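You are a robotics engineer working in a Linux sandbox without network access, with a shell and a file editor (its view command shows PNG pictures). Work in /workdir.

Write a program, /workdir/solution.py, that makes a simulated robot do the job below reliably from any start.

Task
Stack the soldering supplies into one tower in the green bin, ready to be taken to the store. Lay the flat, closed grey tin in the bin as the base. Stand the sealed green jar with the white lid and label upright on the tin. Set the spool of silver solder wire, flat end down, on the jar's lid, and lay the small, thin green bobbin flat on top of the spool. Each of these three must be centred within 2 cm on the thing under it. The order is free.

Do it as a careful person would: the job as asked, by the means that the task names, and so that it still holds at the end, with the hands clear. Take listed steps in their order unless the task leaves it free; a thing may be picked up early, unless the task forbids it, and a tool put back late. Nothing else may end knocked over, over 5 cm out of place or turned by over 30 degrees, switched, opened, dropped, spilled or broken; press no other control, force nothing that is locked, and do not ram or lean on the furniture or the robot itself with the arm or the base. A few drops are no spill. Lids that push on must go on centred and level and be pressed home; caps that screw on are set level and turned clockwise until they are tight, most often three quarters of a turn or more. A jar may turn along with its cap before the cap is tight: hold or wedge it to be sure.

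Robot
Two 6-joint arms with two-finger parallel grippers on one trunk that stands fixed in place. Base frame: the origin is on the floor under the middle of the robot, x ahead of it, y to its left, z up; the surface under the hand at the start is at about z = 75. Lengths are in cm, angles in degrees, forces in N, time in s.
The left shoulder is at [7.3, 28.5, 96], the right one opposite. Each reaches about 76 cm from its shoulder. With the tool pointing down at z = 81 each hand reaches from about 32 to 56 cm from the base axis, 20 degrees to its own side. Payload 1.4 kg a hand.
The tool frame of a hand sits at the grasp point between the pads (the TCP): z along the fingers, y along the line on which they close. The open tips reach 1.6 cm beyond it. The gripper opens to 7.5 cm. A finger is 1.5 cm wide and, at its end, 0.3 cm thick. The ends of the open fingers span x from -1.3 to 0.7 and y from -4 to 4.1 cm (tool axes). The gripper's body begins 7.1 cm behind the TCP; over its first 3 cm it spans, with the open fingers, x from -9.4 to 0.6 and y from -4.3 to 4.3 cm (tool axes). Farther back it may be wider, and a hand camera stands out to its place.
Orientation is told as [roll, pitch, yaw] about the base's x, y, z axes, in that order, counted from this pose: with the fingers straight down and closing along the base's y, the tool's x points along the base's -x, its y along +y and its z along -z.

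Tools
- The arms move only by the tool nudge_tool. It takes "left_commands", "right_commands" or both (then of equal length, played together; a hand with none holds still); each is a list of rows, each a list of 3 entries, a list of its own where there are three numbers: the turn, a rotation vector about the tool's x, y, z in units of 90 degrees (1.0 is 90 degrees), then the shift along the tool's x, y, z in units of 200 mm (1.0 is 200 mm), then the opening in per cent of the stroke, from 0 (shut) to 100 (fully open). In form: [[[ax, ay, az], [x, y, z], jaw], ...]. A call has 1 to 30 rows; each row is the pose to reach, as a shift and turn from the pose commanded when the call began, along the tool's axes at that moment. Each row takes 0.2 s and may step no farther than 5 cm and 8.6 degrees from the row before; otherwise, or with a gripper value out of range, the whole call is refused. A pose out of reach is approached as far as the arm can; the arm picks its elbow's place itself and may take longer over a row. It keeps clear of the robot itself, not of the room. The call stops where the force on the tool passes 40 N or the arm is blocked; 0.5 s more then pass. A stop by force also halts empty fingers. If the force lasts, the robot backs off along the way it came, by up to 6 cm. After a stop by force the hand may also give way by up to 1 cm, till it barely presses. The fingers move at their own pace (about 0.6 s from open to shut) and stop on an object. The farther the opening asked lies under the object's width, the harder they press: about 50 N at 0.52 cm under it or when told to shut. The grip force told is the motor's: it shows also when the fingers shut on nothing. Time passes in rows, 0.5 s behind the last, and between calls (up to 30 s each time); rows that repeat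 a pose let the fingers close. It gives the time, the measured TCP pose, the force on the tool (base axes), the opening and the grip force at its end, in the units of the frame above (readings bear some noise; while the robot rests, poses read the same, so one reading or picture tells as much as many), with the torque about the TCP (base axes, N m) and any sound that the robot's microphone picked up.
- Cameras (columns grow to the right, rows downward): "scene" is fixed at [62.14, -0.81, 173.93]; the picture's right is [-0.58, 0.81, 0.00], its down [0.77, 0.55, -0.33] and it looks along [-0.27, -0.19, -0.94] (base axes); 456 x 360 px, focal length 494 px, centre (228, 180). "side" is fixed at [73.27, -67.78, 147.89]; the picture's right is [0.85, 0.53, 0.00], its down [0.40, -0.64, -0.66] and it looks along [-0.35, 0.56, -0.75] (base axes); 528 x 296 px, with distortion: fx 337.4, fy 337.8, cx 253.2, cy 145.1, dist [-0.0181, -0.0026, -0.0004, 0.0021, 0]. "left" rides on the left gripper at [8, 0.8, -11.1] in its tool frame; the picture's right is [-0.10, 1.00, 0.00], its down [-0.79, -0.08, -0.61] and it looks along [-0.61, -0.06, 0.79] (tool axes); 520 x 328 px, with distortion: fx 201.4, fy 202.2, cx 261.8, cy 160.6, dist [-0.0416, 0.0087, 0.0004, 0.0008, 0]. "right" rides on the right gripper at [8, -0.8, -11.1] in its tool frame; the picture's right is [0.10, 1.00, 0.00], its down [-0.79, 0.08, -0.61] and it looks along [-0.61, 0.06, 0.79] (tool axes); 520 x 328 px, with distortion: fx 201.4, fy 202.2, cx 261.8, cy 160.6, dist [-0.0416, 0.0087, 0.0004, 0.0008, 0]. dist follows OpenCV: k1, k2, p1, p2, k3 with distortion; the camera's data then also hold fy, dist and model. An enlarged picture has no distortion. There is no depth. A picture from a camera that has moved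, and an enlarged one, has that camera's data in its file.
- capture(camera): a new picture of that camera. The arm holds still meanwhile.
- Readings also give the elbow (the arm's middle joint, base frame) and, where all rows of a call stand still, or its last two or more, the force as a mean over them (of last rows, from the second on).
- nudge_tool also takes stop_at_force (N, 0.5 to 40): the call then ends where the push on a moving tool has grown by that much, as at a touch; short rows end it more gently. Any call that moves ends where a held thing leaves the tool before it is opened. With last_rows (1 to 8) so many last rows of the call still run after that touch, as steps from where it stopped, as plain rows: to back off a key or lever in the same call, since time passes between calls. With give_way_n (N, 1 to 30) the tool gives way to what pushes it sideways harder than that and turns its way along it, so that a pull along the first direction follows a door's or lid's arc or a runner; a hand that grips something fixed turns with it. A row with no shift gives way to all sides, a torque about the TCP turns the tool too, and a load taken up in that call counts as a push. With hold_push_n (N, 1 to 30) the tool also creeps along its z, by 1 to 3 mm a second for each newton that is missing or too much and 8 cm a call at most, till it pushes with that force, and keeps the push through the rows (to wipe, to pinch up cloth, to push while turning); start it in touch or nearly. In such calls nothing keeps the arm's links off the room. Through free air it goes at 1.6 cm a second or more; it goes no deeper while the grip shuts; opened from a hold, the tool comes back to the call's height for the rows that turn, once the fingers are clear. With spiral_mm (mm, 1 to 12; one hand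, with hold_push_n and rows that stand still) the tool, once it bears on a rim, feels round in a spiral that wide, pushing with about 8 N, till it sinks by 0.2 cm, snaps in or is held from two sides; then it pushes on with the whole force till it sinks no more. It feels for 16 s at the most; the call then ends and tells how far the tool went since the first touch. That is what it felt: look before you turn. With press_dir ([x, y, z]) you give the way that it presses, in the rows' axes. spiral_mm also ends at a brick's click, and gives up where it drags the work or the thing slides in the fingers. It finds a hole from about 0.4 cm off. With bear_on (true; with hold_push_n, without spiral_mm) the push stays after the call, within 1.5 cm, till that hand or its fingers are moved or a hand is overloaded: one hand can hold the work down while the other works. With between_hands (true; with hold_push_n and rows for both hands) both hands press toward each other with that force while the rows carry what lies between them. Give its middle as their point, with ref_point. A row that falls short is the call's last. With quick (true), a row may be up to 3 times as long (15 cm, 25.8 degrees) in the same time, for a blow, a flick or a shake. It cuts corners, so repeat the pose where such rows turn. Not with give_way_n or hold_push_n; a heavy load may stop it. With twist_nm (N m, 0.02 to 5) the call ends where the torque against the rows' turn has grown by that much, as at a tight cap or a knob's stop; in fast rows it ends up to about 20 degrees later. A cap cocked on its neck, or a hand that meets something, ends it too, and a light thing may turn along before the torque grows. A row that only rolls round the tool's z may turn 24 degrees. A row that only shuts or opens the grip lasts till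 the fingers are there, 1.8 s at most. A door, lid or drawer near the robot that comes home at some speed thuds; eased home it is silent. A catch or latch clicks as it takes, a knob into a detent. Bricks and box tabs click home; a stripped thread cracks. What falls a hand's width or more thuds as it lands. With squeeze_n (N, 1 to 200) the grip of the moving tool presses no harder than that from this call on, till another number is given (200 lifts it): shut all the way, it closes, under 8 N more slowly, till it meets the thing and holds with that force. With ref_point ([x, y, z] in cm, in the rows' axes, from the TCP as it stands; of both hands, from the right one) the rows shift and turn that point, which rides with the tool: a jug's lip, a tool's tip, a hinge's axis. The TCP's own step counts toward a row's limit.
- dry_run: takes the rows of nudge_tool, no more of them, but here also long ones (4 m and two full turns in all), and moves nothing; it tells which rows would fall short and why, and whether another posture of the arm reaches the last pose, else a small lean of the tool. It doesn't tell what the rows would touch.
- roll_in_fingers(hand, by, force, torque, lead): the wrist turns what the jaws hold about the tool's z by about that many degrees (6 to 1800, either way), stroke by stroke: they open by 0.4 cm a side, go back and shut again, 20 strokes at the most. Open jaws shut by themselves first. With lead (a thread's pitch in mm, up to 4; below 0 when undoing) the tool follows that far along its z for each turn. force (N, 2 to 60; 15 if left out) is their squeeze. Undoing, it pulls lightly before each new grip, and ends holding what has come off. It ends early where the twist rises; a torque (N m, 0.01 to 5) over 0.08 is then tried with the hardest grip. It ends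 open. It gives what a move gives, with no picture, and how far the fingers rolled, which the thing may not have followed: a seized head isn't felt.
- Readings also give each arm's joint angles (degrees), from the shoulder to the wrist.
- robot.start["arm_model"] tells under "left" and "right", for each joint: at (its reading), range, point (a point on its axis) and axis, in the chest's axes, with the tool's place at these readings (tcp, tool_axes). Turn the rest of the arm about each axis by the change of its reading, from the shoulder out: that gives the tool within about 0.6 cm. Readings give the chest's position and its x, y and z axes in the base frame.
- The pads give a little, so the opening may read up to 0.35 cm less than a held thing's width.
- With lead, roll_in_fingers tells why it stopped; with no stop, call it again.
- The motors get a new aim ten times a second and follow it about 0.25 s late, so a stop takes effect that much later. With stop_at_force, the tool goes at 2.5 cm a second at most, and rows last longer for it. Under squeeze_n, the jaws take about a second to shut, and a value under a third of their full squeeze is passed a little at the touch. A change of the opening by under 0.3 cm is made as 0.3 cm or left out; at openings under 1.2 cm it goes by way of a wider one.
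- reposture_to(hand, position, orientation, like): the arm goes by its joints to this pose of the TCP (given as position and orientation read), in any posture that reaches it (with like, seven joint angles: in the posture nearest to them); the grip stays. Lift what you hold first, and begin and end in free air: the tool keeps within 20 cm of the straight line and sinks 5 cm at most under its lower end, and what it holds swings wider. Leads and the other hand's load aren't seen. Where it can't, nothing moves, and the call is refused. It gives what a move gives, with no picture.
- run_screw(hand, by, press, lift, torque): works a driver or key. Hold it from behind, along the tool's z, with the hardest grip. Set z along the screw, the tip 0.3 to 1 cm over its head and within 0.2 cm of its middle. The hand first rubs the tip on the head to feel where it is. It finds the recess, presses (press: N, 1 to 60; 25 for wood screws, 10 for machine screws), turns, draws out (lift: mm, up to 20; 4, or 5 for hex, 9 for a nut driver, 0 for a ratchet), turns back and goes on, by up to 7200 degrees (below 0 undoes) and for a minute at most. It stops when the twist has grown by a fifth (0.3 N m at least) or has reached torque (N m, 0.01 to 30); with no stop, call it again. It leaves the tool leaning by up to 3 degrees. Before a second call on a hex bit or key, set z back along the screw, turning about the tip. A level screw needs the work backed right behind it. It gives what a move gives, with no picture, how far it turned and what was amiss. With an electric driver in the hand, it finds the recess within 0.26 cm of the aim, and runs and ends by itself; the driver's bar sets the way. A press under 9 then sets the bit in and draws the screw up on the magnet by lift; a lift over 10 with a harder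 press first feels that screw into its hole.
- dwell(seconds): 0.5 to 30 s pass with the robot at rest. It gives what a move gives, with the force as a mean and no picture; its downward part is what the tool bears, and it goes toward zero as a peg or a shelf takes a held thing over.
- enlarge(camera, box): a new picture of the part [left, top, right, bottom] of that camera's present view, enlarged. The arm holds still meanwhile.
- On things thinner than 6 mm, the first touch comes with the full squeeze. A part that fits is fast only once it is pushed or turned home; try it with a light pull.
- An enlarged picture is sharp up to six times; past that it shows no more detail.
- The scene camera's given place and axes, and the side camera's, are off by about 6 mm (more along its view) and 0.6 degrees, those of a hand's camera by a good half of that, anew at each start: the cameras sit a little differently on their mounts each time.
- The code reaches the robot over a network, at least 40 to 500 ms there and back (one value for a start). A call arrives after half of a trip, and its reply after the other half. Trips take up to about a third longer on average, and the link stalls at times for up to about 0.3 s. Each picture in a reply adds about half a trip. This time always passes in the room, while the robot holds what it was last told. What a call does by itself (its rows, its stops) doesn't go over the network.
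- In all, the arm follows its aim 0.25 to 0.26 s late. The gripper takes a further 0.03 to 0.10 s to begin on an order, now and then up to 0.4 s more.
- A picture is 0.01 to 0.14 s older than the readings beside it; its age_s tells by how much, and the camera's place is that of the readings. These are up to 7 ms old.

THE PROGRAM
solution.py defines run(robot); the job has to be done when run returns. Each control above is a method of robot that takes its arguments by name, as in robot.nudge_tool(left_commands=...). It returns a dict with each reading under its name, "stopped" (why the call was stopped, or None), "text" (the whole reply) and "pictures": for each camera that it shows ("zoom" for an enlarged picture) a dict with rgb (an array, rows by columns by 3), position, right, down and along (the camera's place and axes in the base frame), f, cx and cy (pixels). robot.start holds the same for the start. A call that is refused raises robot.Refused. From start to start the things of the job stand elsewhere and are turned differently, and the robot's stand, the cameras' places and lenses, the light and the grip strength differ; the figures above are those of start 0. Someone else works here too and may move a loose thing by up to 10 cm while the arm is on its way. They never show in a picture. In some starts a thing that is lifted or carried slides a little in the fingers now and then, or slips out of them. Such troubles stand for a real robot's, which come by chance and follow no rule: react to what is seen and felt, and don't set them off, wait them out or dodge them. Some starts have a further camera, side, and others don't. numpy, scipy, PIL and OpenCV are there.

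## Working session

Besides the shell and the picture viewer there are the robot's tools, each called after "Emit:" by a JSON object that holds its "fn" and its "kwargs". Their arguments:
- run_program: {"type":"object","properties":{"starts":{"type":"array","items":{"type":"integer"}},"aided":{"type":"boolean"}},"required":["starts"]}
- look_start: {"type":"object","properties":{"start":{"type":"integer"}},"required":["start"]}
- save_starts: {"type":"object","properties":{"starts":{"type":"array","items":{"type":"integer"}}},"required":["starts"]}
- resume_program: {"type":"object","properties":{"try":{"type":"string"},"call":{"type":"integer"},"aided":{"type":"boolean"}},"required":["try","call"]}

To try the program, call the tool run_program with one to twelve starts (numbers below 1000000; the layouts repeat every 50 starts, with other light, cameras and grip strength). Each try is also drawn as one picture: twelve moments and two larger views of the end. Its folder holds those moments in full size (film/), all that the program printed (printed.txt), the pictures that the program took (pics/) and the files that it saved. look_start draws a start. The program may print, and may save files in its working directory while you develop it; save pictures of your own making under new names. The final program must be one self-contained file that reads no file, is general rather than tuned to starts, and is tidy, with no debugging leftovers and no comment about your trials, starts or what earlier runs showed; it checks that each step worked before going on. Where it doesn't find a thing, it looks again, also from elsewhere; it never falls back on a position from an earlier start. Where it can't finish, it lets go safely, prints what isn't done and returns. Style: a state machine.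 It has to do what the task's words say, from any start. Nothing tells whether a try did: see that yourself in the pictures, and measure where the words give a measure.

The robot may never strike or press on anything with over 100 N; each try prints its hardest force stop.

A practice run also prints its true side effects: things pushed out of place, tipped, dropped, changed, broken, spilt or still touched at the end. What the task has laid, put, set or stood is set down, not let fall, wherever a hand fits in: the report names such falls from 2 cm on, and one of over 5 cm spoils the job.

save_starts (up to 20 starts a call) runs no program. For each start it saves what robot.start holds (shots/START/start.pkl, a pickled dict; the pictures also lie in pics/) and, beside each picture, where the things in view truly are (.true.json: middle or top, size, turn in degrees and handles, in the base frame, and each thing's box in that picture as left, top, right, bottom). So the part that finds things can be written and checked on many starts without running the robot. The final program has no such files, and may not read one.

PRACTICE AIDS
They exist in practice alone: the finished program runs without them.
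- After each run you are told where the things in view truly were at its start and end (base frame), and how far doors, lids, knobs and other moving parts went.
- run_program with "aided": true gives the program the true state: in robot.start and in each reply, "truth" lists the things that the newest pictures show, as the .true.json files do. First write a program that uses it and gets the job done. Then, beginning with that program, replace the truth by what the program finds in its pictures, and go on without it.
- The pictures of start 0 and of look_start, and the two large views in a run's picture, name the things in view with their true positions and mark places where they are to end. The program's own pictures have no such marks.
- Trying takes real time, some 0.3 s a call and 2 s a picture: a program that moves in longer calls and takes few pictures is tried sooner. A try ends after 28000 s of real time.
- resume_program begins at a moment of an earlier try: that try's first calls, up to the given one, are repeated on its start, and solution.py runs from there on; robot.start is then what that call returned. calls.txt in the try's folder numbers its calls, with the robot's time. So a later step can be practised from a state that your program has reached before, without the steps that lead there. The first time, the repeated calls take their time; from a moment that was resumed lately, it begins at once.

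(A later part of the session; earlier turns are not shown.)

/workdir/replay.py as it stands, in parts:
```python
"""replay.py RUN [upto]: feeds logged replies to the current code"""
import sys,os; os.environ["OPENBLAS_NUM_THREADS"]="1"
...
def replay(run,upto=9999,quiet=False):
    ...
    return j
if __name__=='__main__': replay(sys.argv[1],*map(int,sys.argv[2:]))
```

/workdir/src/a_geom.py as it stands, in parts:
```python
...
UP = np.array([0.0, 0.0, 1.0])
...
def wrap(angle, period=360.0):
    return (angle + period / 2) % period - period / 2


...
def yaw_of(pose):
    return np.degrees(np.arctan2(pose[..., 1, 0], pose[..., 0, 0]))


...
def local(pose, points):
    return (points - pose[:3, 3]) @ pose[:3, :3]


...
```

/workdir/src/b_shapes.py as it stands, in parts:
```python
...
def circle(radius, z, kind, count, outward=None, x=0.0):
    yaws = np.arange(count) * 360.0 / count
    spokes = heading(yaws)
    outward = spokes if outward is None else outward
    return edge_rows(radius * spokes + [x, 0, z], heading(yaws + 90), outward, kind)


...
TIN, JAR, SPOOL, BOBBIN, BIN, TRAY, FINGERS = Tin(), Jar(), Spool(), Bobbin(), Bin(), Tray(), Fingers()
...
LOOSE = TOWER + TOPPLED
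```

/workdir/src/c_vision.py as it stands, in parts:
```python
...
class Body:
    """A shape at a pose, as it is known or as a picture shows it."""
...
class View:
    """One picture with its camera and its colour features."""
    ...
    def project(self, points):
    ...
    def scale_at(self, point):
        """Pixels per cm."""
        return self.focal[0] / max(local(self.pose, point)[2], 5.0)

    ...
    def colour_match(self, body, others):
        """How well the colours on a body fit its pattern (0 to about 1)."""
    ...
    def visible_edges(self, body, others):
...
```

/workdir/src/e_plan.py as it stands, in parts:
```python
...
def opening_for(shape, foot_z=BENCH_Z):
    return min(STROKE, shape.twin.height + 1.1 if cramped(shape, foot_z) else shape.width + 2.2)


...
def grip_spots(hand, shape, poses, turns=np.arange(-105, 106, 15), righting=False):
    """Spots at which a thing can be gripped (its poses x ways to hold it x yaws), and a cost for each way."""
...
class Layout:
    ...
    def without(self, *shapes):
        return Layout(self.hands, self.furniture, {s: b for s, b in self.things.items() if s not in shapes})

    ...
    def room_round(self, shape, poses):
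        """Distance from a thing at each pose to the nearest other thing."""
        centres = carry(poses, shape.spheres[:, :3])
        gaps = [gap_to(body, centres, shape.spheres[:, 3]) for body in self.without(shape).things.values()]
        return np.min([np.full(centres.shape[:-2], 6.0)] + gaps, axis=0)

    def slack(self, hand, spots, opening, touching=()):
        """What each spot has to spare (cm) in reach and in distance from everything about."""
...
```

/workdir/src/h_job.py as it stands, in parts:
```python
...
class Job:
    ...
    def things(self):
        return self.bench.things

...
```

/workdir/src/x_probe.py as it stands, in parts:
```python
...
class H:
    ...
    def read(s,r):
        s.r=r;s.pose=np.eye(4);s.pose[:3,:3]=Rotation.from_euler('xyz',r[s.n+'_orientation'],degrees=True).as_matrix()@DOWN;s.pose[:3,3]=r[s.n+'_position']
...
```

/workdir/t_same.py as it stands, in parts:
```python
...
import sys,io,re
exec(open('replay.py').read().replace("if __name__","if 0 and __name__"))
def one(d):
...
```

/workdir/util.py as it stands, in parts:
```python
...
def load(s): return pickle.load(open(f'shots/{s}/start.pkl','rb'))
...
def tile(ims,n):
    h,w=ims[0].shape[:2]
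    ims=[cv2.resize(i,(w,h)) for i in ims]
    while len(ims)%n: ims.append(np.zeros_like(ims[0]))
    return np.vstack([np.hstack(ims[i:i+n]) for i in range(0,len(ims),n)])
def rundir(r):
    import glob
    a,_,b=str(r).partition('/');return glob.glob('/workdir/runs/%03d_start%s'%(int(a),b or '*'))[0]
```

Emit:
{"fn": "run_program", "kwargs": {"starts": [60625,502,507,510,515,524,525,538,542,546], "aided": true}}

```text
start 60625: the program ran to its end; ended at 224 s after 139 calls; force stops 0; side effects: none; picture: runs/040_start60625/film.png
truly, at the start (base frame, cm): desiccant tin middle [54.1, -2.7, 75.7], turned 119.0 degrees; green pass bin 901 top [50.0, 20.7, 75.4], turned -86.0 degrees; cold paste jar middle [32.0, 18.7, 78.0], turned -30.0 degrees; solder spool middle [38.7, 34.7, 77.0], turned 87.0 degrees; solder wick bobbin middle [24.6, 2.6, 75.4], turned -23.0 degrees; lid middle [32.0, 18.7, 80.6], turned -30.0 degrees; green pass bin middle [50.0, 20.7, 78.0], turned -86.0 degrees; pin headers box middle [45.0, -70.0, 78.0], turned -60.0 degrees; small transformer middle [45.3, 52.3, 77.7], turned -88.0 degrees; black antistatic tray middle [45.0, 55.7, 76.2], turned -83.0 degrees; small transformer middle [44.8, 59.2, 77.7], turned -79.0 degrees
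truly, at the end (base frame, cm): desiccant tin middle [50.0, 20.8, 76.1], turned 123.0 degrees; cold paste jar middle [49.7, 20.9, 79.8], turned -4.0 degrees; solder spool middle [49.6, 20.8, 85.1], turned 30.0 degrees; solder wick bobbin middle [49.6, 21.0, 87.6], turned 49.0 degrees; small transformer middle [45.3, 52.3, 77.7], turned -88.0 degrees; small transformer middle [44.8, 59.2, 77.7], turned -79.0 degrees; black antistatic tray middle [45.0, 55.7, 76.2], turned -83.0 degrees; pin headers box middle [45.0, -70.0, 78.0], turned -60.0 degrees; lid middle [49.7, 20.9, 82.4], turned -4.0 degrees; green pass bin middle [50.0, 20.7, 78.0], turned -86.0 degrees
RESULT RAKE bank 0.0 from [53.6 -2.1] planned [-1.7 -4. ] got [-3.5 -4.9]
INSPECT: the bobbin is not where it was expected
The tower stands in the bin.

start 502: the program ran to its end; ended at 519 s after 286 calls; force stops 0; side effects: tin spool was dropped, not set down; picture: runs/040_start502/film.png
truly, at the start (base frame, cm): desiccant tin middle [53.3, -36.4, 75.7], turned 89.0 degrees; green pass bin 901 top [55.0, -10.2, 75.4], turned -86.0 degrees; cold paste jar middle [37.0, -12.2, 78.0], turned -30.0 degrees; solder spool middle [34.0, 5.9, 77.0], turned -85.0 degrees; solder wick bobbin middle [31.8, -35.4, 75.4], turned 130.0 degrees; lid middle [37.0, -12.2, 80.6], turned -30.0 degrees; small transformer middle [50.3, 21.4, 77.7], turned -88.0 degrees; green pass bin middle [55.0, -10.2, 78.0], turned -86.0 degrees; black antistatic tray middle [50.0, 24.8, 76.2], turned -83.0 degrees; small transformer middle [49.8, 28.3, 77.7], turned -79.0 degrees; pin headers box middle [50.0, -70.0, 78.0], turned -60.0 degrees
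truly, at the end (base frame, cm): desiccant tin middle [53.7, -10.7, 76.1], turned -117.0 degrees; green pass bin 901 top [54.7, -10.1, 75.4], turned -86.0 degrees; cold paste jar middle [51.7, -27.4, 78.0], turned 16.0 degrees; solder spool middle [48.6, -6.1, 78.4], turned -168.0 degrees; solder wick bobbin middle [31.8, -35.4, 75.4], turned 130.0 degrees; pin headers box middle [50.0, -70.0, 78.0], turned -60.0 degrees; lid middle [51.7, -27.4, 80.6], turned 16.0 degrees; small transformer middle [49.8, 28.3, 77.7], turned -79.0 degrees; black antistatic tray middle [50.0, 24.8, 76.2], turned -83.0 degrees; small transformer middle [50.3, 21.4, 77.7], turned -88.0 degrees
DROPPED 72 spool [-4.   4.1] tin[53.7, -10.7, 76.1] t0 jar[54.5, -12.0, 79.8] t0 spool[48.6, -6.1, 78.4] t90 bobbin[31.8, -35.4, 75.4] t0 bin[54.7, -10.1, 78.0] t0
CARRY: dropped
CARRY: no room to set the jar down
CARRY: no room to set the jar down
CARRY: no room to set the jar down
CARRY: no room to set the jar down
CARRY: no room to set the jar down
CARRY: no room to set the jar down
CARRY: no room to set the jar down
CARRY: no room to set the jar down
CARRY: no room to set the jar down
CARRY: no room to set the jar down
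CARRY: no room to set the jar down
CARRY: no room to set the jar down
CARRY: no room to set the jar down
CARRY: no room to set the jar down
Not done: the jar is not in its place in the tower.
Not done: the spool is not in its place in the tower.
Not done: the bobbin is not in its place in the tower.

start 507: the program ran to its end; ended at 173 s after 98 calls; force stops 0; side effects: tin spool was dropped, not set down; picture: runs/040_start507/film.png
truly, at the start (base frame, cm): desiccant tin middle [52.1, -16.1, 75.7], turned 91.0 degrees; green pass bin 901 top [55.3, 5.0, 75.4], turned -86.0 degrees; cold paste jar middle [37.3, 3.0, 78.0], turned -30.0 degrees; solder spool middle [36.7, 16.6, 77.0], turned 132.0 degrees; solder wick bobbin middle [41.0, -13.1, 75.4], turned -162.0 degrees; lid middle [37.3, 3.0, 80.6], turned -30.0 degrees; green pass bin middle [55.3, 5.0, 78.0], turned -86.0 degrees; pin headers box middle [55.0, -70.0, 78.0], turned -60.0 degrees; small transformer middle [50.6, 36.6, 77.7], turned -88.0 degrees
truly, at the end (base frame, cm): desiccant tin middle [53.9, 4.7, 76.1], turned 55.0 degrees; green pass bin 901 top [54.9, 5.3, 75.4], turned -86.0 degrees; cold paste jar middle [54.0, 4.5, 79.8], turned -14.0 degrees; solder spool middle [48.7, 7.7, 77.4], turned 163.0 degrees; solder wick bobbin middle [41.0, -13.1, 75.4], turned -162.0 degrees; small transformer middle [50.1, 43.5, 77.7], turned -79.0 degrees; black antistatic tray middle [50.3, 40.0, 76.2], turned -83.0 degrees; small transformer middle [50.6, 36.6, 77.7], turned -88.0 degrees; pin headers box middle [55.0, -70.0, 78.0], turned -60.0 degrees
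DROPPED 78 spool [-3.3  2. ] tin[53.9, 4.7, 76.1] t0 jar[54.0, 4.5, 79.8] t0 spool[48.7, 7.7, 77.4] t0 bobbin[41.0, -13.1, 75.4] t0 bin[54.9, 5.3, 78.0] t0
CARRY: dropped
Not done: the spool is not in its place in the tower.
Not done: the bobbin is not in its place in the tower.

start 510: the program ran to its end; ended at 169 s after 92 calls; force stops 0; side effects: tin spool was dropped, not set down; picture: runs/040_start510/film.png
truly, at the start (base frame, cm): desiccant tin middle [51.1, -25.4, 75.7], turned -41.0 degrees; green pass bin 901 top [55.0, 0.8, 75.4], turned -86.0 degrees; cold paste jar middle [37.0, -1.2, 78.0], turned -30.0 degrees; solder spool middle [36.3, 10.0, 77.0], turned -69.0 degrees; solder wick bobbin middle [35.8, -19.7, 75.4], turned 107.0 degrees; lid middle [37.0, -1.2, 80.6], turned -30.0 degrees; green pass bin middle [55.0, 0.8, 78.0], turned -86.0 degrees; pin headers box middle [50.0, -70.0, 78.0], turned -60.0 degrees; small transformer middle [50.3, 32.4, 77.7], turned -88.0 degrees; black antistatic tray middle [50.0, 35.8, 76.2], turned -83.0 degrees; small transformer middle [49.8, 39.3, 77.7], turned -79.0 degrees
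truly, at the end (base frame, cm): desiccant tin middle [53.4, 1.0, 76.1], turned 63.0 degrees; green pass bin 901 top [54.7, 1.1, 75.4], turned -86.0 degrees; cold paste jar middle [54.3, 0.6, 79.8], turned -56.0 degrees; solder spool middle [48.7, 4.8, 78.4], turned 165.0 degrees; solder wick bobbin middle [35.8, -19.7, 75.4], turned 107.0 degrees; small transformer middle [49.8, 39.3, 77.7], turned -79.0 degrees; black antistatic tray middle [50.0, 35.8, 76.2], turned -83.0 degrees; small transformer middle [50.3, 32.4, 77.7], turned -88.0 degrees; pin headers box middle [50.0, -70.0, 78.0], turned -60.0 degrees
DROPPED 72 spool [-2.6  2.7] tin[53.4, 1.0, 76.1] t0 jar[54.3, 0.6, 79.8] t0 spool[48.7, 4.8, 78.4] t90 bobbin[35.8, -19.7, 75.4] t0 bin[54.7, 1.1, 78.0] t0
CARRY: dropped
Not done: the spool is not in its place in the tower.
Not done: the bobbin is not in its place in the tower.

start 515: the program ran to its end; ended at 334 s after 189 calls; force stops 0; side effects: tin spool was dropped, not set down; picture: runs/040_start515/film.png
truly, at the start (base frame, cm): desiccant tin middle [45.4, -33.9, 75.7], turned -61.0 degrees; green pass bin 901 top [55.0, -9.6, 75.4], turned -86.0 degrees; cold paste jar middle [37.0, -11.6, 78.0], turned -30.0 degrees; solder spool middle [34.1, 6.6, 77.0], turned 151.0 degrees; solder wick bobbin middle [28.3, -19.4, 75.4], turned 69.0 degrees; lid middle [37.0, -11.6, 80.6], turned -30.0 degrees; small transformer middle [50.3, 22.0, 77.7], turned -88.0 degrees; green pass bin middle [55.0, -9.6, 78.0], turned -86.0 degrees; black antistatic tray middle [50.0, 25.4, 76.2], turned -83.0 degrees; small transformer middle [49.8, 28.9, 77.7], turned -79.0 degrees
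truly, at the end (base frame, cm): desiccant tin middle [53.5, -9.7, 76.1], turned 53.0 degrees; green pass bin 901 top [54.5, -9.5, 75.4], turned -86.0 degrees; cold paste jar middle [52.3, -9.5, 79.8], turned -53.0 degrees; solder spool middle [47.6, -5.8, 77.4], turned 110.0 degrees; solder wick bobbin middle [28.3, -19.4, 75.4], turned 69.0 degrees; pin headers box middle [50.0, -70.0, 78.0], turned -60.0 degrees; small transformer middle [49.8, 28.9, 77.7], turned -79.0 degrees; black antistatic tray middle [50.0, 25.4, 76.2], turned -83.0 degrees; small transformer middle [50.3, 22.0, 77.7], turned -88.0 degrees
DROPPED 72 spool [-2.3  3.7] tin[53.5, -9.8, 76.1] t0 jar[54.6, -10.6, 79.8] t0 spool[49.8, -6.1, 78.2] t163 bobbin[28.3, -19.4, 75.4] t0 bin[54.6, -9.5, 78.0] t0
CARRY: dropped
Not found: the spool.
Not done: the spool is not in its place in the tower.
Not done: the bobbin is not in its place in the tower.

start 524: the program ran to its end; ended at 162 s after 92 calls; force stops 0; side effects: tin spool was dropped, not set down; picture: runs/040_start524/film.png
truly, at the start (base frame, cm): desiccant tin middle [59.8, -25.6, 75.7], turned 29.0 degrees; green pass bin 901 top [55.0, -4.2, 75.4], turned -86.0 degrees; cold paste jar middle [37.0, -6.2, 78.0], turned -30.0 degrees; solder spool middle [37.9, 7.1, 77.0], turned -117.0 degrees; solder wick bobbin middle [30.2, -31.2, 75.4], turned 93.0 degrees; lid middle [37.0, -6.2, 80.6], turned -30.0 degrees; green pass bin middle [55.0, -4.2, 78.0], turned -86.0 degrees; small transformer middle [50.3, 27.4, 77.7], turned -88.0 degrees; black antistatic tray middle [50.0, 30.8, 76.2], turned -83.0 degrees; small transformer middle [49.8, 34.3, 77.7], turned -79.0 degrees
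truly, at the end (base frame, cm): desiccant tin middle [53.7, -4.0, 76.1], turned 65.0 degrees; green pass bin 901 top [54.7, -4.1, 75.4], turned -86.0 degrees; cold paste jar middle [53.6, -4.2, 79.8], turned -39.0 degrees; solder spool middle [47.6, -4.2, 78.3], turned 74.0 degrees; solder wick bobbin middle [30.2, -31.2, 75.4], turned 93.0 degrees; small transformer middle [49.8, 34.3, 77.7], turned -79.0 degrees; black antistatic tray middle [50.0, 30.8, 76.2], turned -83.0 degrees; small transformer middle [50.3, 27.4, 77.7], turned -88.0 degrees; pin headers box middle [50.0, -75.0, 78.0], turned -60.0 degrees
DROPPED 72 spool [-3.7  2.8] tin[53.7, -4.0, 76.1] t0 jar[53.6, -4.2, 79.8] t0 spool[47.6, -4.2, 78.3] t90 bobbin[30.2, -31.2, 75.4] t0 bin[54.7, -4.1, 78.0] t0
CARRY: dropped
Not done: the spool is not in its place in the tower.
Not done: the bobbin is not in its place in the tower.

start 525: the program ran to its end; ended at 377 s after 216 calls; force stops 0; side effects: none; picture: runs/040_start525/film.png
truly, at the start (base frame, cm): desiccant tin middle [54.1, -2.7, 75.7], turned 119.0 degrees; green pass bin 901 top [50.0, 20.7, 75.4], turned -86.0 degrees; cold paste jar middle [32.0, 18.7, 78.0], turned -30.0 degrees; solder spool middle [38.7, 34.7, 77.0], turned 87.0 degrees; solder wick bobbin middle [24.6, 2.6, 75.4], turned -23.0 degrees; lid middle [32.0, 18.7, 80.6], turned -30.0 degrees; small transformer middle [45.3, 52.3, 77.7], turned -88.0 degrees; green pass bin middle [50.0, 20.7, 78.0], turned -86.0 degrees; black antistatic tray middle [45.0, 55.7, 76.2], turned -83.0 degrees; small transformer middle [44.8, 59.2, 77.7], turned -79.0 degrees; pin headers box middle [45.0, -70.0, 78.0], turned -60.0 degrees
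truly, at the end (base frame, cm): desiccant tin middle [50.1, 20.8, 76.1], turned 174.0 degrees; green pass bin 901 top [50.0, 20.7, 75.4], turned -86.0 degrees; cold paste jar middle [49.8, 20.9, 79.8], turned -4.0 degrees; solder spool middle [47.5, 26.5, 82.7], turned 10.0 degrees; solder wick bobbin middle [24.6, 2.6, 75.4], turned -23.0 degrees; small transformer middle [45.3, 52.3, 77.7], turned -88.0 degrees; small transformer middle [44.8, 59.2, 77.7], turned -79.0 degrees; black antistatic tray middle [45.0, 55.7, 76.2], turned -83.0 degrees; pin headers box middle [45.0, -70.0, 78.0], turned -60.0 degrees; lid middle [49.8, 20.9, 82.4], turned -4.0 degrees; green pass bin middle [50.0, 20.7, 78.0], turned -86.0 degrees
RESULT RAKE bank 0.0 from [53.3 -3.3] planned [-1.7 -4. ] got [-3.4 -4.9]
DROPPED 86 spool [-1.6  4.5] tin[50.1, 20.8, 76.1] t0 jar[49.8, 20.9, 79.8] t0 spool[47.5, 26.5, 82.7] t23 bobbin[24.6, 2.6, 75.4] t0 bin[50.0, 20.7, 78.0] t0
CARRY: dropped
APPROACH: the spool is not where it was expected
APPROACH: the spool is not where it was expected
APPROACH: the spool is not where it was expected
APPROACH: the spool is not where it was expected
APPROACH: the spool is not where it was expected
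APPROACH: the spool is not where it was expected
APPROACH: the spool is not where it was expected
APPROACH: the spool is not where it was expected
APPROACH: the spool is not where it was expected
APPROACH: the spool is not where it was expected
Not done: the spool is not in its place in the tower.
Not done: the bobbin is not in its place in the tower.

start 538: the program ran to its end; ended at 313 s after 152 calls; force stops 0; side effects: tin spool was dropped, not set down; picture: runs/040_start538/film.png
truly, at the start (base frame, cm): desiccant tin middle [55.0, 3.9, 75.7], turned -125.0 degrees; green pass bin 901 top [55.0, 22.8, 75.4], turned -86.0 degrees; cold paste jar middle [37.0, 20.8, 78.0], turned -30.0 degrees; solder spool middle [28.8, 39.4, 77.0], turned -67.0 degrees; solder wick bobbin middle [45.1, 7.7, 75.4], turned -161.0 degrees; lid middle [37.0, 20.8, 80.6], turned -30.0 degrees; small transformer middle [50.3, 54.4, 77.7], turned -88.0 degrees; green pass bin middle [55.0, 22.8, 78.0], turned -86.0 degrees; pin headers box middle [50.0, -70.0, 78.0], turned -60.0 degrees; black antistatic tray middle [50.0, 57.8, 76.2], turned -83.0 degrees; small transformer middle [49.8, 61.3, 77.7], turned -79.0 degrees
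truly, at the end (base frame, cm): desiccant tin middle [53.2, 22.9, 76.1], turned 134.0 degrees; cold paste jar middle [54.0, 22.3, 79.8], turned 32.0 degrees; solder spool middle [48.2, 26.5, 78.5], turned -151.0 degrees; solder wick bobbin middle [45.1, 7.7, 75.4], turned -161.0 degrees; small transformer middle [50.3, 54.4, 77.7], turned -88.0 degrees; small transformer middle [49.8, 61.3, 77.7], turned -79.0 degrees; black antistatic tray middle [50.0, 57.8, 76.2], turned -83.0 degrees; pin headers box middle [50.0, -70.0, 78.0], turned -60.0 degrees; lid middle [54.0, 22.3, 82.4], turned 32.0 degrees; green pass bin middle [54.7, 23.1, 78.0], turned -87.0 degrees
GRASP: the right arm stopped in row 7 (right hand): the held thing left the tool; the commanded pose is now the measured one
GRASP: the left arm stopped in row 8 (left hand): the held thing left the tool; the commanded pose is now the measured one
DROPPED 132 spool [-4.4  2.3] tin[53.2, 22.9, 76.1] t0 jar[54.0, 22.3, 79.8] t0 spool[48.2, 26.5, 78.5] t18 bobbin[45.1, 7.7, 75.4] t0 bin[54.7, 23.1, 78.0] t0
CARRY: dropped
Not done: the spool is not in its place in the tower.
Not done: the bobbin is not in its place in the tower.

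start 542: the program ran to its end; ended at 212 s after 105 calls; force stops 0; side effects: tin spool was dropped, not set down; picture: runs/040_start542/film.png
truly, at the start (base frame, cm): desiccant tin middle [57.8, -29.2, 75.7], turned 168.0 degrees; green pass bin 901 top [60.0, -14.5, 75.4], turned -86.0 degrees; cold paste jar middle [42.0, -16.5, 78.0], turned -30.0 degrees; solder spool middle [40.3, -3.2, 77.0], turned -42.0 degrees; solder wick bobbin middle [45.9, -38.2, 75.4], turned -61.0 degrees; lid middle [42.0, -16.5, 80.6], turned -30.0 degrees; small transformer middle [55.3, 17.1, 77.7], turned -88.0 degrees; green pass bin middle [60.0, -14.5, 78.0], turned -86.0 degrees; black antistatic tray middle [55.0, 20.5, 76.2], turned -83.0 degrees; small transformer middle [54.8, 24.0, 77.7], turned -79.0 degrees
truly, at the end (base frame, cm): desiccant tin middle [58.8, -14.9, 76.1], turned -124.0 degrees; green pass bin 901 top [59.9, -14.5, 75.4], turned -86.0 degrees; cold paste jar middle [58.8, -15.2, 79.8], turned -28.0 degrees; solder spool middle [52.6, -13.6, 78.4], turned -91.0 degrees; solder wick bobbin middle [45.9, -38.2, 75.4], turned -61.0 degrees; pin headers box middle [55.0, -70.0, 78.0], turned -60.0 degrees; small transformer middle [54.8, 24.0, 77.7], turned -79.0 degrees
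RESULT RAKE bank 0.0 from [ 57.8 -30.7] planned [-1.6 -4.2] got [-1.3 -4.8]
DROPPED 85 spool [-2.5  3.8] tin[58.8, -14.9, 76.1] t0 jar[58.8, -15.2, 79.8] t0 spool[52.6, -13.6, 78.4] t90 bobbin[45.9, -38.2, 75.4] t0 bin[59.9, -14.5, 78.0] t0
CARRY: dropped
Not done: the spool is not in its place in the tower.
Not done: the bobbin is not in its place in the tower.

start 546: the program ran to its end; ended at 334 s after 177 calls; force stops 0; side effects: tin spool was dropped, not set down; picture: runs/040_start546/film.png
truly, at the start (base frame, cm): desiccant tin middle [65.3, -34.5, 75.7], turned -38.0 degrees; green pass bin 901 top [55.0, -14.0, 75.4], turned -86.0 degrees; cold paste jar middle [37.0, -16.0, 78.0], turned -30.0 degrees; solder spool middle [30.8, 5.7, 77.0], turned -153.0 degrees; solder wick bobbin middle [27.9, -28.5, 75.4], turned 177.0 degrees; lid middle [37.0, -16.0, 80.6], turned -30.0 degrees; small transformer middle [50.3, 17.6, 77.7], turned -88.0 degrees; green pass bin middle [55.0, -14.0, 78.0], turned -86.0 degrees; black antistatic tray middle [50.0, 21.0, 76.2], turned -83.0 degrees; small transformer middle [49.8, 24.5, 77.7], turned -79.0 degrees
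truly, at the end (base frame, cm): desiccant tin middle [55.0, -13.5, 76.1], turned 64.0 degrees; green pass bin 901 top [54.1, -13.8, 75.4], turned -85.0 degrees; cold paste jar middle [54.9, -14.0, 79.8], turned -37.0 degrees; solder spool middle [47.3, -10.8, 77.4], turned -27.0 degrees; solder wick bobbin middle [27.9, -28.5, 75.4], turned 177.0 degrees; pin headers box middle [50.0, -70.0, 78.0], turned -60.0 degrees; small transformer middle [49.8, 24.5, 77.7], turned -79.0 degrees; black antistatic tray middle [50.0, 21.0, 76.2], turned -83.0 degrees; small transformer middle [50.3, 17.6, 77.7], turned -88.0 degrees
RESULT RAKE bank 52.0 from [ 63.9 -35.3] planned [-5.  -6.3] got [-5.2 -7. ]
DROPPED 85 spool [-2.3  3.5] tin[55.0, -13.5, 76.1] t0 jar[54.9, -14.0, 79.8] t0 spool[47.3, -10.8, 77.4] t180 bobbin[27.9, -28.5, 75.4] t0 bin[54.1, -13.8, 78.0] t0
CARRY: dropped
Not found: the spool.
Not done: the spool is not in its place in the tower.
Not done: the bobbin is not in its place in the tower.
```

```bash
cd /workdir; tail -22 runs/040_start60625/debug.txt | cut -c1-260; echo; sed -n '/DROPPED/,$p' runs/040_start502/debug.txt | head -50 | grep -v " to(" | cut -c1-260
```

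```text
  #122 look [-0.   0.1  0. ] [0.1 0.1 0.1] bin m0.87 s0.7 e-0.6,+0.6 | tra? m0.00 s0.1 | tin? m0.00 s0.3 e-0.6,+0.6 | jar? m0.00 s0.4 e-0.5,+0.6 | spo m0.96 s0.8 e-0.3,+0.5 | bob m0.93 s1.0 e-0.3,+0.5
[check -> CHOOSE] t=201 cpu=18 tin[49.4 21.4 75.4]  jar[49.2 21.5 76.8]  spo[49.3 21.3 83.1]  bob[49.3 21.5 87.1]
  #123 l to(1) [26. 50. 95. 35.  5.  0.] err [-0.  -0.  -0.1] 0.4 lead [ 0.1  0.1 -0. ] [-0.3 -0.  -0.3]
  #125 look [ 0.1  0.6 -0.1] [ 0.1 -0.1 -0.2] bin m0.87 s1.0 e-0.3,+0.5 | tra m0.93 s1.0 | tin? m0.00 s0.5 e-0.3,+0.5 | jar? m0.00 s0.8 e-0.3,+0.5 | spo? m0.00 s0.8 e-0.1,+0.4 | bob m1.00 s1.0 e-0.4,+0.5
  #125 look [ 0.1 -0.3 -0.3] [-0.5  0.2  0.3] bin m1.00 s0.6 e-0.3,+0.5 | tra m0.83 s1.0 | tin? m0.00 s0.2 e-0.3,+0.5 | jar? m0.00 s0.6 e-0.2,+0.5 | spo? m0.00 s1.0 e-0.0,+0.4 | bob m0.84 s0.8 e-1.3,+7.8
  #126 l to(1) [41.3 29.1 85.  -2.5 20.   0. ] err [-0.3  0.  -0.1] 0.4 lead [ 0.6 -0.2 -0.1] [ 0.2 -0.5 -0.2]
  #127 look [0.  0.1 0.2] [ 0.  -0.6  0.1] bin m0.92 s0.7 e-0.5,+0.5 | tra m0.81 s0.5 | tin? m0.00 s0.5 e-0.5,+0.5 | jar? m0.00 s0.4 e-0.5,+0.5 | spo m0.81 s0.3 e-0.3,+0.4 | bob? m0.07 s0.6 e-1.3,+7.8
  #128 l to(1) [42.3 29.1 93.1 -2.5  8.   0. ] err [-0.2 -0.  -0.1] 0.4 lead [ 0.2 -0.  -0.1] [0.2 0.2 0.1]
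  #129 look [-0.  -0.1 -0. ] [-0.2 -0.2  0.1] bin m0.95 s0.8 e-0.4,+0.5 | tra m0.94 s0.5 | tin? m0.00 s0.4 e-0.4,+0.5 | jar? m0.00 s0.5 e-0.4,+0.5 | spo m0.86 s0.6 e-0.3,+0.4 | bob? m0.15 s0.7 e-1.3,+7.8
INSPECT: the bobbin is not where it was expected
  #131 jaws 7.5 -> 7.49 F0.0 z92.96
  #132 l to(1) [42.1 29.  95.  -2.3  7.8 -0.1] err [-0.1 -0.1 -0.4] 0.6 lead [0.2 0.  0.6] [ 0.2 -0.7  0.1]
  #133 jaws 7.5 -> 7.49 F0.0 z94.53
  #134 look [-0.  0.  0.] [-0.  0.  0.] bin m0.98 s0.8 e-0.4,+0.5 | tra m0.89 s0.5 | tin? m0.00 s0.4 e-0.4,+0.5 | jar? m0.00 s0.6 e-0.4,+0.5 | spo m0.86 s0.7 e-0.4,+0.4
  #135 l to(1) [26. 50. 95. 35.  5.  0.] err [ 0.1 -0.   0.3] 0.3 lead [-0.1  0.1 -0.1] [-0.5 -0.  -0.3]
  #137 look [ 0.   0.6 -0.1] [-0.  -0.1 -0.3] bin m0.88 s1.0 e-0.4,+0.2 | tra m0.95 s1.0 | tin? m0.00 s0.5 e-0.3,+0.2 | jar? m0.00 s0.8 e-0.3,+0.3 | spo m0.72 s1.0 e-0.4,+0.4 | bob m1.00 s0.7 e-0.4,+0.3
  #137 look [ 0.  -0.4 -0.3] [-0.5  0.2  0.3] bin m1.00 s0.6 e-0.4,+0.3 | tra m0.83 s1.0 | tin? m0.00 s0.2 e-0.4,+0.3 | jar? m0.00 s0.6 e-0.3,+0.3 | spo? m0.00 s0.9 e-0.4,+0.4 | bob m0.83 s0.8 e-0.5,+0.3
[survey -> CHOOSE] t=222 cpu=21 front 19.2 bin[49.6 21.2 75. ] tra[45.  52.2 75. ] tin[49.6 21.3 75.4] jar[49.3 21.4 76.8] spo[49.2 21.2 83.1] bob[49.1 21.3 87.1] mounts [[7.7, 0.68, -10.17], [7.87, -0.49, -10.8]]
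  #139 look [-0.   0.5 -0.1] [ 0.1 -0.1 -0.2] bin m0.86 s1.0 e-0.4,+0.4 | tra m0.92 s1.0 | tin? m0.00 s0.5 e-0.4,+0.3 | jar? m0.00 s0.8 e-0.3,+0.4 | spo? m0.00 s0.8 e-0.3,+0.3 | bob m1.00 s1.0 e-0.5,+0.3
  #139 look [-0.  -0.3 -0.3] [-0.5  0.2  0.3] bin m1.00 s0.6 e-0.4,+0.4 | tra m0.83 s1.0 | tin? m0.00 s0.2 e-0.4,+0.4 | jar? m0.00 s0.6 e-0.4,+0.4 | spo? m0.00 s0.9 e-0.4,+0.3 | bob m0.73 s1.0 e-0.6,+0.4
[inspect -> FINISH] t=222 cpu=21 tin[49.6 21.3 75.4]  jar[49.3 21.4 76.8]  spo[49.2 21.2 83.1]  bob[49.1 21.3 87.1]
The tower stands in the bin.

DROPPED 72 spool [-4.   4.1] tin[53.7, -10.7, 76.1] t0 jar[54.5, -12.0, 79.8] t0 spool[48.6, -6.1, 78.4] t90 bobbin[31.8, -35.4, 75.4] t0 bin[54.7, -10.1, 78.0] t0
CARRY: dropped
  #74 jaws 2.0 -> 2.01 F0.0 z92.16
  #76 jaws 7.5 -> 7.47 F0.0 z94.42
  #77 look [-0.9  0.1  0.3] [1.5 0.2 0.6] bin m0.99 s0.7 e-0.6,-0.7 | tra m1.00 s0.9 | tin? m0.00 s0.5 e-1.2,-0.3 | jar m0.84 s1.0 e-0.4,-0.7 | SPO m0.81 s0.6 e-1.1,-0.8
  #80 look [-0.4  0.3 -0.6] [-0.3  0.4  0.5] bin m0.97 s1.0 | bob m0.96 s1.0 e-0.2,-1.0 | tra m1.00 s1.0 | tin? m0.00 s0.6 e-1.0,-0.4 | jar m0.84 s1.0 e-0.5,-0.4 | SPO? m0.53 s0.9 e-0.8,-0.9
  #80 look [ 0.  -0.5 -0. ] [-0.1 -0.3  0.3] bin m0.95 s1.0 | bob m0.97 s1.0 e-0.4,-0.9 | tra m0.80 s1.0 | tin? m0.00 s0.1 e-1.0,-0.2 | jar m0.90 s0.9 e-0.4,-0.5 | spo m0.73 s0.7 e-0.0,-3.4
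[survey -> CHOOSE] t=161 cpu=13 front 26.0 bin[ 54.1 -10.8  75. ] bob[ 32.5 -36.2  75. ] tra[49.7 20.9 75. ] tin[ 52.5 -11.   75.4] jar[ 54.1 -12.7  76.8] spo[48.6 -9.5 75.4] mounts [[7.86, 1.02, -10.77], [8.54, -0.94, -11.41]]
right hand, jar: set it on the tower
[choose -> APPROACH] t=161 cpu=14 cost 3.1 take [ 54. -13.  80. -55.  25.   0.] leave [ 52. -11.  80. -23.  25.   0.]
  #82 look [-0.   0.1 -0.1] [ 0.6 -1.6  1.1] bin m0.90 s0.8 e-0.4,-0.7 | bob m0.97 s0.7 e+0.4,-0.9 | tin? m0.00 s0.4 e-1.0,-0.4 | jar m0.87 s1.0 e-0.4,-0.7 | spo? m0.45 s0.3 e+0.2,-3.5
  #85 look [-0.2 -0.1 -0.3] [-0.2  0.5 -0. ] bin m0.92 s0.8 e-0.2,-0.7 | bob m0.90 s0.5 e+0.4,-0.8 | tin? m0.00 s0.4 e-0.9,-0.3 | jar m0.89 s1.0 e-0.2,-0.7 | spo? m0.46 s0.4 e+0.3,-3.4
  #89 jaws 0.0 -> 5.95 F34.4 z79.83
CARRY: no room to set the jar down
  #93 look [0.1 0.1 0.1] [ 0.  -0.1  0.1] bin m0.86 s0.6 e-0.5,-0.6 | bob m0.96 s1.0 e+0.2,-0.9 | tin m0.97 s0.7 e-0.5,-0.6 | spo? m0.21 s0.5 e+0.0,-3.4 | HELD m0.86 tilt0 e-0.5,-0.9,-0.0 tt0
CARRY: no room to set the jar down
  #96 look [0.  0.  0.1] [-0.  -0.1 -0.1] bin m0.92 s0.6 e-0.5,-0.6 | bob m0.96 s1.0 e+0.2,-1.0 | tin m0.95 s0.7 e-0.5,-0.6 | spo? m0.21 s0.4 e+0.0,-3.4 | HELD m0.80 tilt2 e-0.5,-0.7,-0.1 tt2
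  #98 look [-0.3  0.2  0.1] [-0.3  0.8 -0.1] bin m0.93 s0.8 e-0.5,-0.6 | tra? m0.00 s0.1 | tin m1.00 s0.6 e-0.5,-0.6 | spo? m0.40 s0.6 e+0.0,-3.4 | HELD m0.88 tilt1 e+0.2,-0.9,+0.1 tt2
  #101 look [-0.1 -0.1  0.1] [ 0.3 -0.   0.1] bin m1.00 s0.5 e-0.5,-0.6 | tin m1.00 s0.2 e-0.5,-0.6 | spo? m0.53 s0.3 e+0.0,-3.4 | HELD m0.81 tilt2 e-0.1,-0.7,+0.2 tt2
  #105 down [-0.07 -0.16  0.2 ] [-0.  -0.8 -0.1]
  #106 jaws 7.5 -> 7.44 F0.0 z78.44
  #109 look [ 0.1 -0.  -0. ] [ 0.  -0.1 -0.2] bin m0.92 s0.7 e-0.6,-0.6 | tra? m0.00 s0.1 | tin m1.00 s0.6 e-0.5,-0.6 | spo? m0.30 s0.6 e-0.0,-3.4 | jar m0.88 s1.0 e-0.1,-0.7
[check -> CHOOSE] t=218 cpu=17 tin[ 53.2 -11.3  75.4]  spo[48.6 -9.5 75.4]  jar[ 52.1 -28.1  75. ]
right hand, jar: set it on the tower
[choose -> APPROACH] t=218 cpu=17 cost 0.3 take [ 52. -28.  78.   3.  20.   0.] leave [ 53. -11.  80.  -8.  20.   0.]
  #111 look [0.1 0.1 0.1] [ 0.1 -0.1 -0. ] bin m0.93 s0.7 e-0.6,-0.6 | tra? m0.00 s0.1 | tin m1.00 s0.7 e-0.5,-0.7 | spo? m0.28 s0.7 e-0.0,-3.4 | jar m0.82 s1.0 e-0.2,-0.7
  #114 look [-0.  0.  0.] [ 0.  0. -0.] bin m0.96 s0.6 e-0.6,-0.6 | tin m0.99 s0.6 e-0.5,-0.7 | spo? m0.34 s0.5 e-0.0,-3.4 | jar m0.89 s1.0 e-0.1,-0.7
```

```bash
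cd /workdir && cat > t_x.py <<'E'
from dev import *
log,obs=pickle.load(open(rundir('40/60625')+'/log.pkl','rb'));S={s.name:s for s in [*LOOSE,BIN,TRAY]}
ims=[]
for n,pose,clear,B in obs:
    if n not in (125,139): continue
    for k in (n,n-1):
        (cam,pic),=log[k][2]['pictures'].items()
        if (pic['rgb'].shape[0]*pic['rgb'].shape[1]+7)//8==len(clear): break
    v=View(pic);v.pose=pose;v.clear=np.unpackbits(clear)[:v.clear.size].reshape(v.clear.shape).astype(np.float32)
    Z={S[a]:Body(S[a],p) for a,p,c in B};t=Z[SPOOL].place+4*UP
    print(n,cam,[(s.name,round(v.colour_match(Z[s],[]),2),round(yaw_of(Z[s].pose)),Z[s].place) for s in (SPOOL,BOBBIN)])
    p=v.project(t[None])[0];h=v.scale_at(t)*7;M=np.array([[150/h,0,150-150/h*p[0]],[0,150/h,150-150/h*p[1]]]);im=cv2.warpAffine(pic['rgb'][:,:,::-1],M,(300,300),flags=cv2.INTER_CUBIC)
    for q in v.project(v.visible_edges(Z[BOBBIN],[])[:,:3]): cv2.circle(im,tuple((M@[*q,1]).round().astype(int)),1,(0,0,255),-1)
    ims.append(im)
cv2.imwrite('pics/a.png',tile(ims,4))
E
python3 t_x.py
```

```text
125 scene [('spool', np.float32(0.53), 31, array([48.96, 20.61, 82.96])), ('bobbin', np.float32(0.99), 49, array([48.9 , 20.68, 87.25]))]
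125 side [('spool', np.float32(0.0), 31, array([49.72, 22.02, 84.15])), ('bobbin', np.float32(0.79), 55, array([49.33, 24.36, 86.93]))]
139 scene [('spool', np.float32(0.54), 31, array([48.96, 20.59, 83.08])), ('bobbin', np.float32(0.99), 49, array([48.9 , 20.68, 87.27]))]
139 side [('spool', np.float32(0.0), 31, array([49.73, 21.98, 84.17])), ('bobbin', np.float32(0.77), 49, array([49.64, 22.21, 88.09]))]
```

View /workdir/pics/a.png

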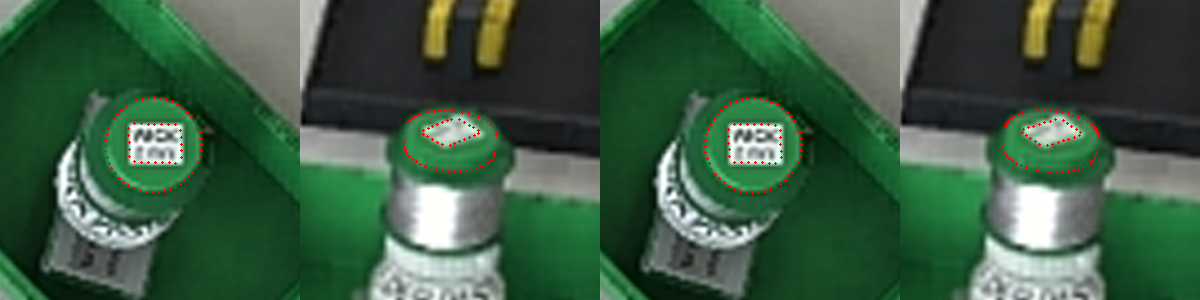

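```bash
cd /workdir && cat > t_extract.py <<'E'
import sys,os;os.environ['EXP']='11'
exec(open('replay.py').read().replace("if __name__","if 0 and __name__"))
def one(r):
    j=replay(r,9999,True);B=j.bench;s=next(s for s in (SPOOL,SPOOL.twin) if s in B.things);p=B.things[s].pose
    T=[t for k,_,x in _R.r.log for t in x.get('truth') or [] if t['name']=='solder spool'][-1];res=[]
    for L in (B,B.without(JAR),B.without(JAR,TIN),B.without(JAR,TIN,BIN)):
        best=[]
        for h in j.hands:
            sp,c=grip_spots(h,s,p[None]);sl=L.without(s).slack(h,sp.reshape(-1,6),opening_for(s,p[2,3])).reshape(sp.shape[:3])-c
            best.append((round(sl.max(),1),*sp.reshape(-1,6)[sl.argmax(),3:5].round()))
        res.append(np.array(max(best)))
    return '%s %s true %s t%d y%d; %s y%.0f room%.1f local %s '%(r,s.name,T['centre'],T['tilt'],wrap(T['yaw']+90,180),p[:3,3].round(1),wrap(yaw_of(p),180),B.room_round(s,p[None])[0],local(B.things[BIN].pose,p[:3,3])[:2].round(1))+str(res).replace('array','')
import multiprocessing as mp
print('\n'.join(mp.Pool(2).map(one,['40/%d'%s for s in (510,524,542,507,538)])))
E
python3 t_extract.py | sed 's/  */ /g'
```

```text
40/510 toppled spool true [48.7, 4.8, 78.4] t90 y75; [49.3 4.7 75.4] y76 room0.3 local [-5.7 4.1] [([ -0.5, -14. , 30. ]), ([ -0.5, -14. , 30. ]), ([ -0.5, -14. , 30. ]), ([ 5.8, -14. , 15. ])]
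40/524 toppled spool true [47.6, -4.2, 78.3] t90 y-16; [47.6 -3.7 75.4] y-7 room-0.1 local [-7.2 0.5] [([-0.6, 83. , 30. ]), ([-0.6, 83. , 30. ]), ([-0.6, 83. , 30. ]), ([ 5.8, 83. , 15. ])]
40/542 toppled spool true [52.6, -13.6, 78.4] t90 y-1; [ 52.3 -14.9 75.4] y-10 room-0.5 local [-7.5 1.4] [([ -0.4, -100. , 15. ]), ([ -0.4, -100. , 15. ]), ([ -0.4, -100. , 15. ]), ([ 5.8, 80. , 30. ])]
40/507 spool true [48.7, 7.7, 77.4] t0 y73; [48.6 8.2 75.4] y-17 room-0.3 local [-6. 2.9] [([ -0.6, -27. , 0. ]), ([ -0.5, -87. , -10. ]), ([ -0.5, -87. , -10. ]), ([ 5.8, 27. , 30. ])]
40/538 spool true [48.2, 26.5, 78.5] t18 y-61; [47.8 26.1 75.4] y27 room-0.9 local [-6.1 4.1] [([-0.5, -5. , 34. ]), ([ -0.4, 10. , -10. ]), ([ -0.4, 10. , -10. ]), ([ 5.8, -110. , -10. ])]
```

```bash
cd /workdir && cat src/x_exp7.py src/x_exp8.py src/x_exp9.py; sed -n '100,110p' runs/038_start60625/calls.txt | cut -c1-120; head -3 runs/03[0-3]_*/calls.txt | cut -c1-150
```

```text
_run=run
def run(robot):
    global LONGEST_STRETCH
    tin=[t for t in robot.start['truth'] if t['name']=='desiccant tin'][0]
    if tin['centre'][0]>75: LONGEST_STRETCH=49.6
    else:
        f=Bench.search
        Bench.search=lambda s,v,shape,*a: None if shape is BOBBIN else f(s,v,shape,*a)
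    _run(robot)
def run(robot):
    global _R
    _R=_Rob(robot);j=Job(_R);j.fixed_cameras=['scene','side'];j.bin_way=np.array([-14.4,-3.2,0])
    try:
      with open('debug.txt','w',buffering=1) as f,contextlib.redirect_stdout(f):
        h=j.hands[1];h.jaw=0;h.shift(np.array([-10,-2,6.]));h.set_jaws(STROKE)
        j.run()
    finally:
        print(''.join(l for l in open('debug.txt') if l[:3].isupper() and l[0]!='[' or l.startswith(('Not','The'))),end='')
        pickle.dump((_R.log,_OBS),open('log.pkl','wb'))
_rake=Layout.rake
Layout.rake=lambda s: s.drag() or _rake(s)
100 168.0 s nudge_tool
101 172.3 s nudge_tool
102 174.5 s dwell
103 175.6 s nudge_tool
104 177.2 s nudge_tool
105 178.5 s nudge_tool
106 178.7 s capture
107 182.9 s nudge_tool
108 183.1 s capture
109 183.4 s capture
110 187.5 s nudge_tool
==> runs/030_start31681/calls.txt <==
1 2.3 s nudge_tool
2 6.2 s nudge_tool
3 6.4 s capture

==> runs/031_start31681/calls.txt <==
1 2.3 s nudge_tool
2 6.2 s nudge_tool
3 6.4 s capture

==> runs/032_start31681/calls.txt <==
1 2.3 s nudge_tool
2 6.2 s nudge_tool
3 6.4 s capture

==> runs/033_start31681/calls.txt <==
1 2.3 s nudge_tool
2 6.2 s nudge_tool
3 6.4 s capture
```

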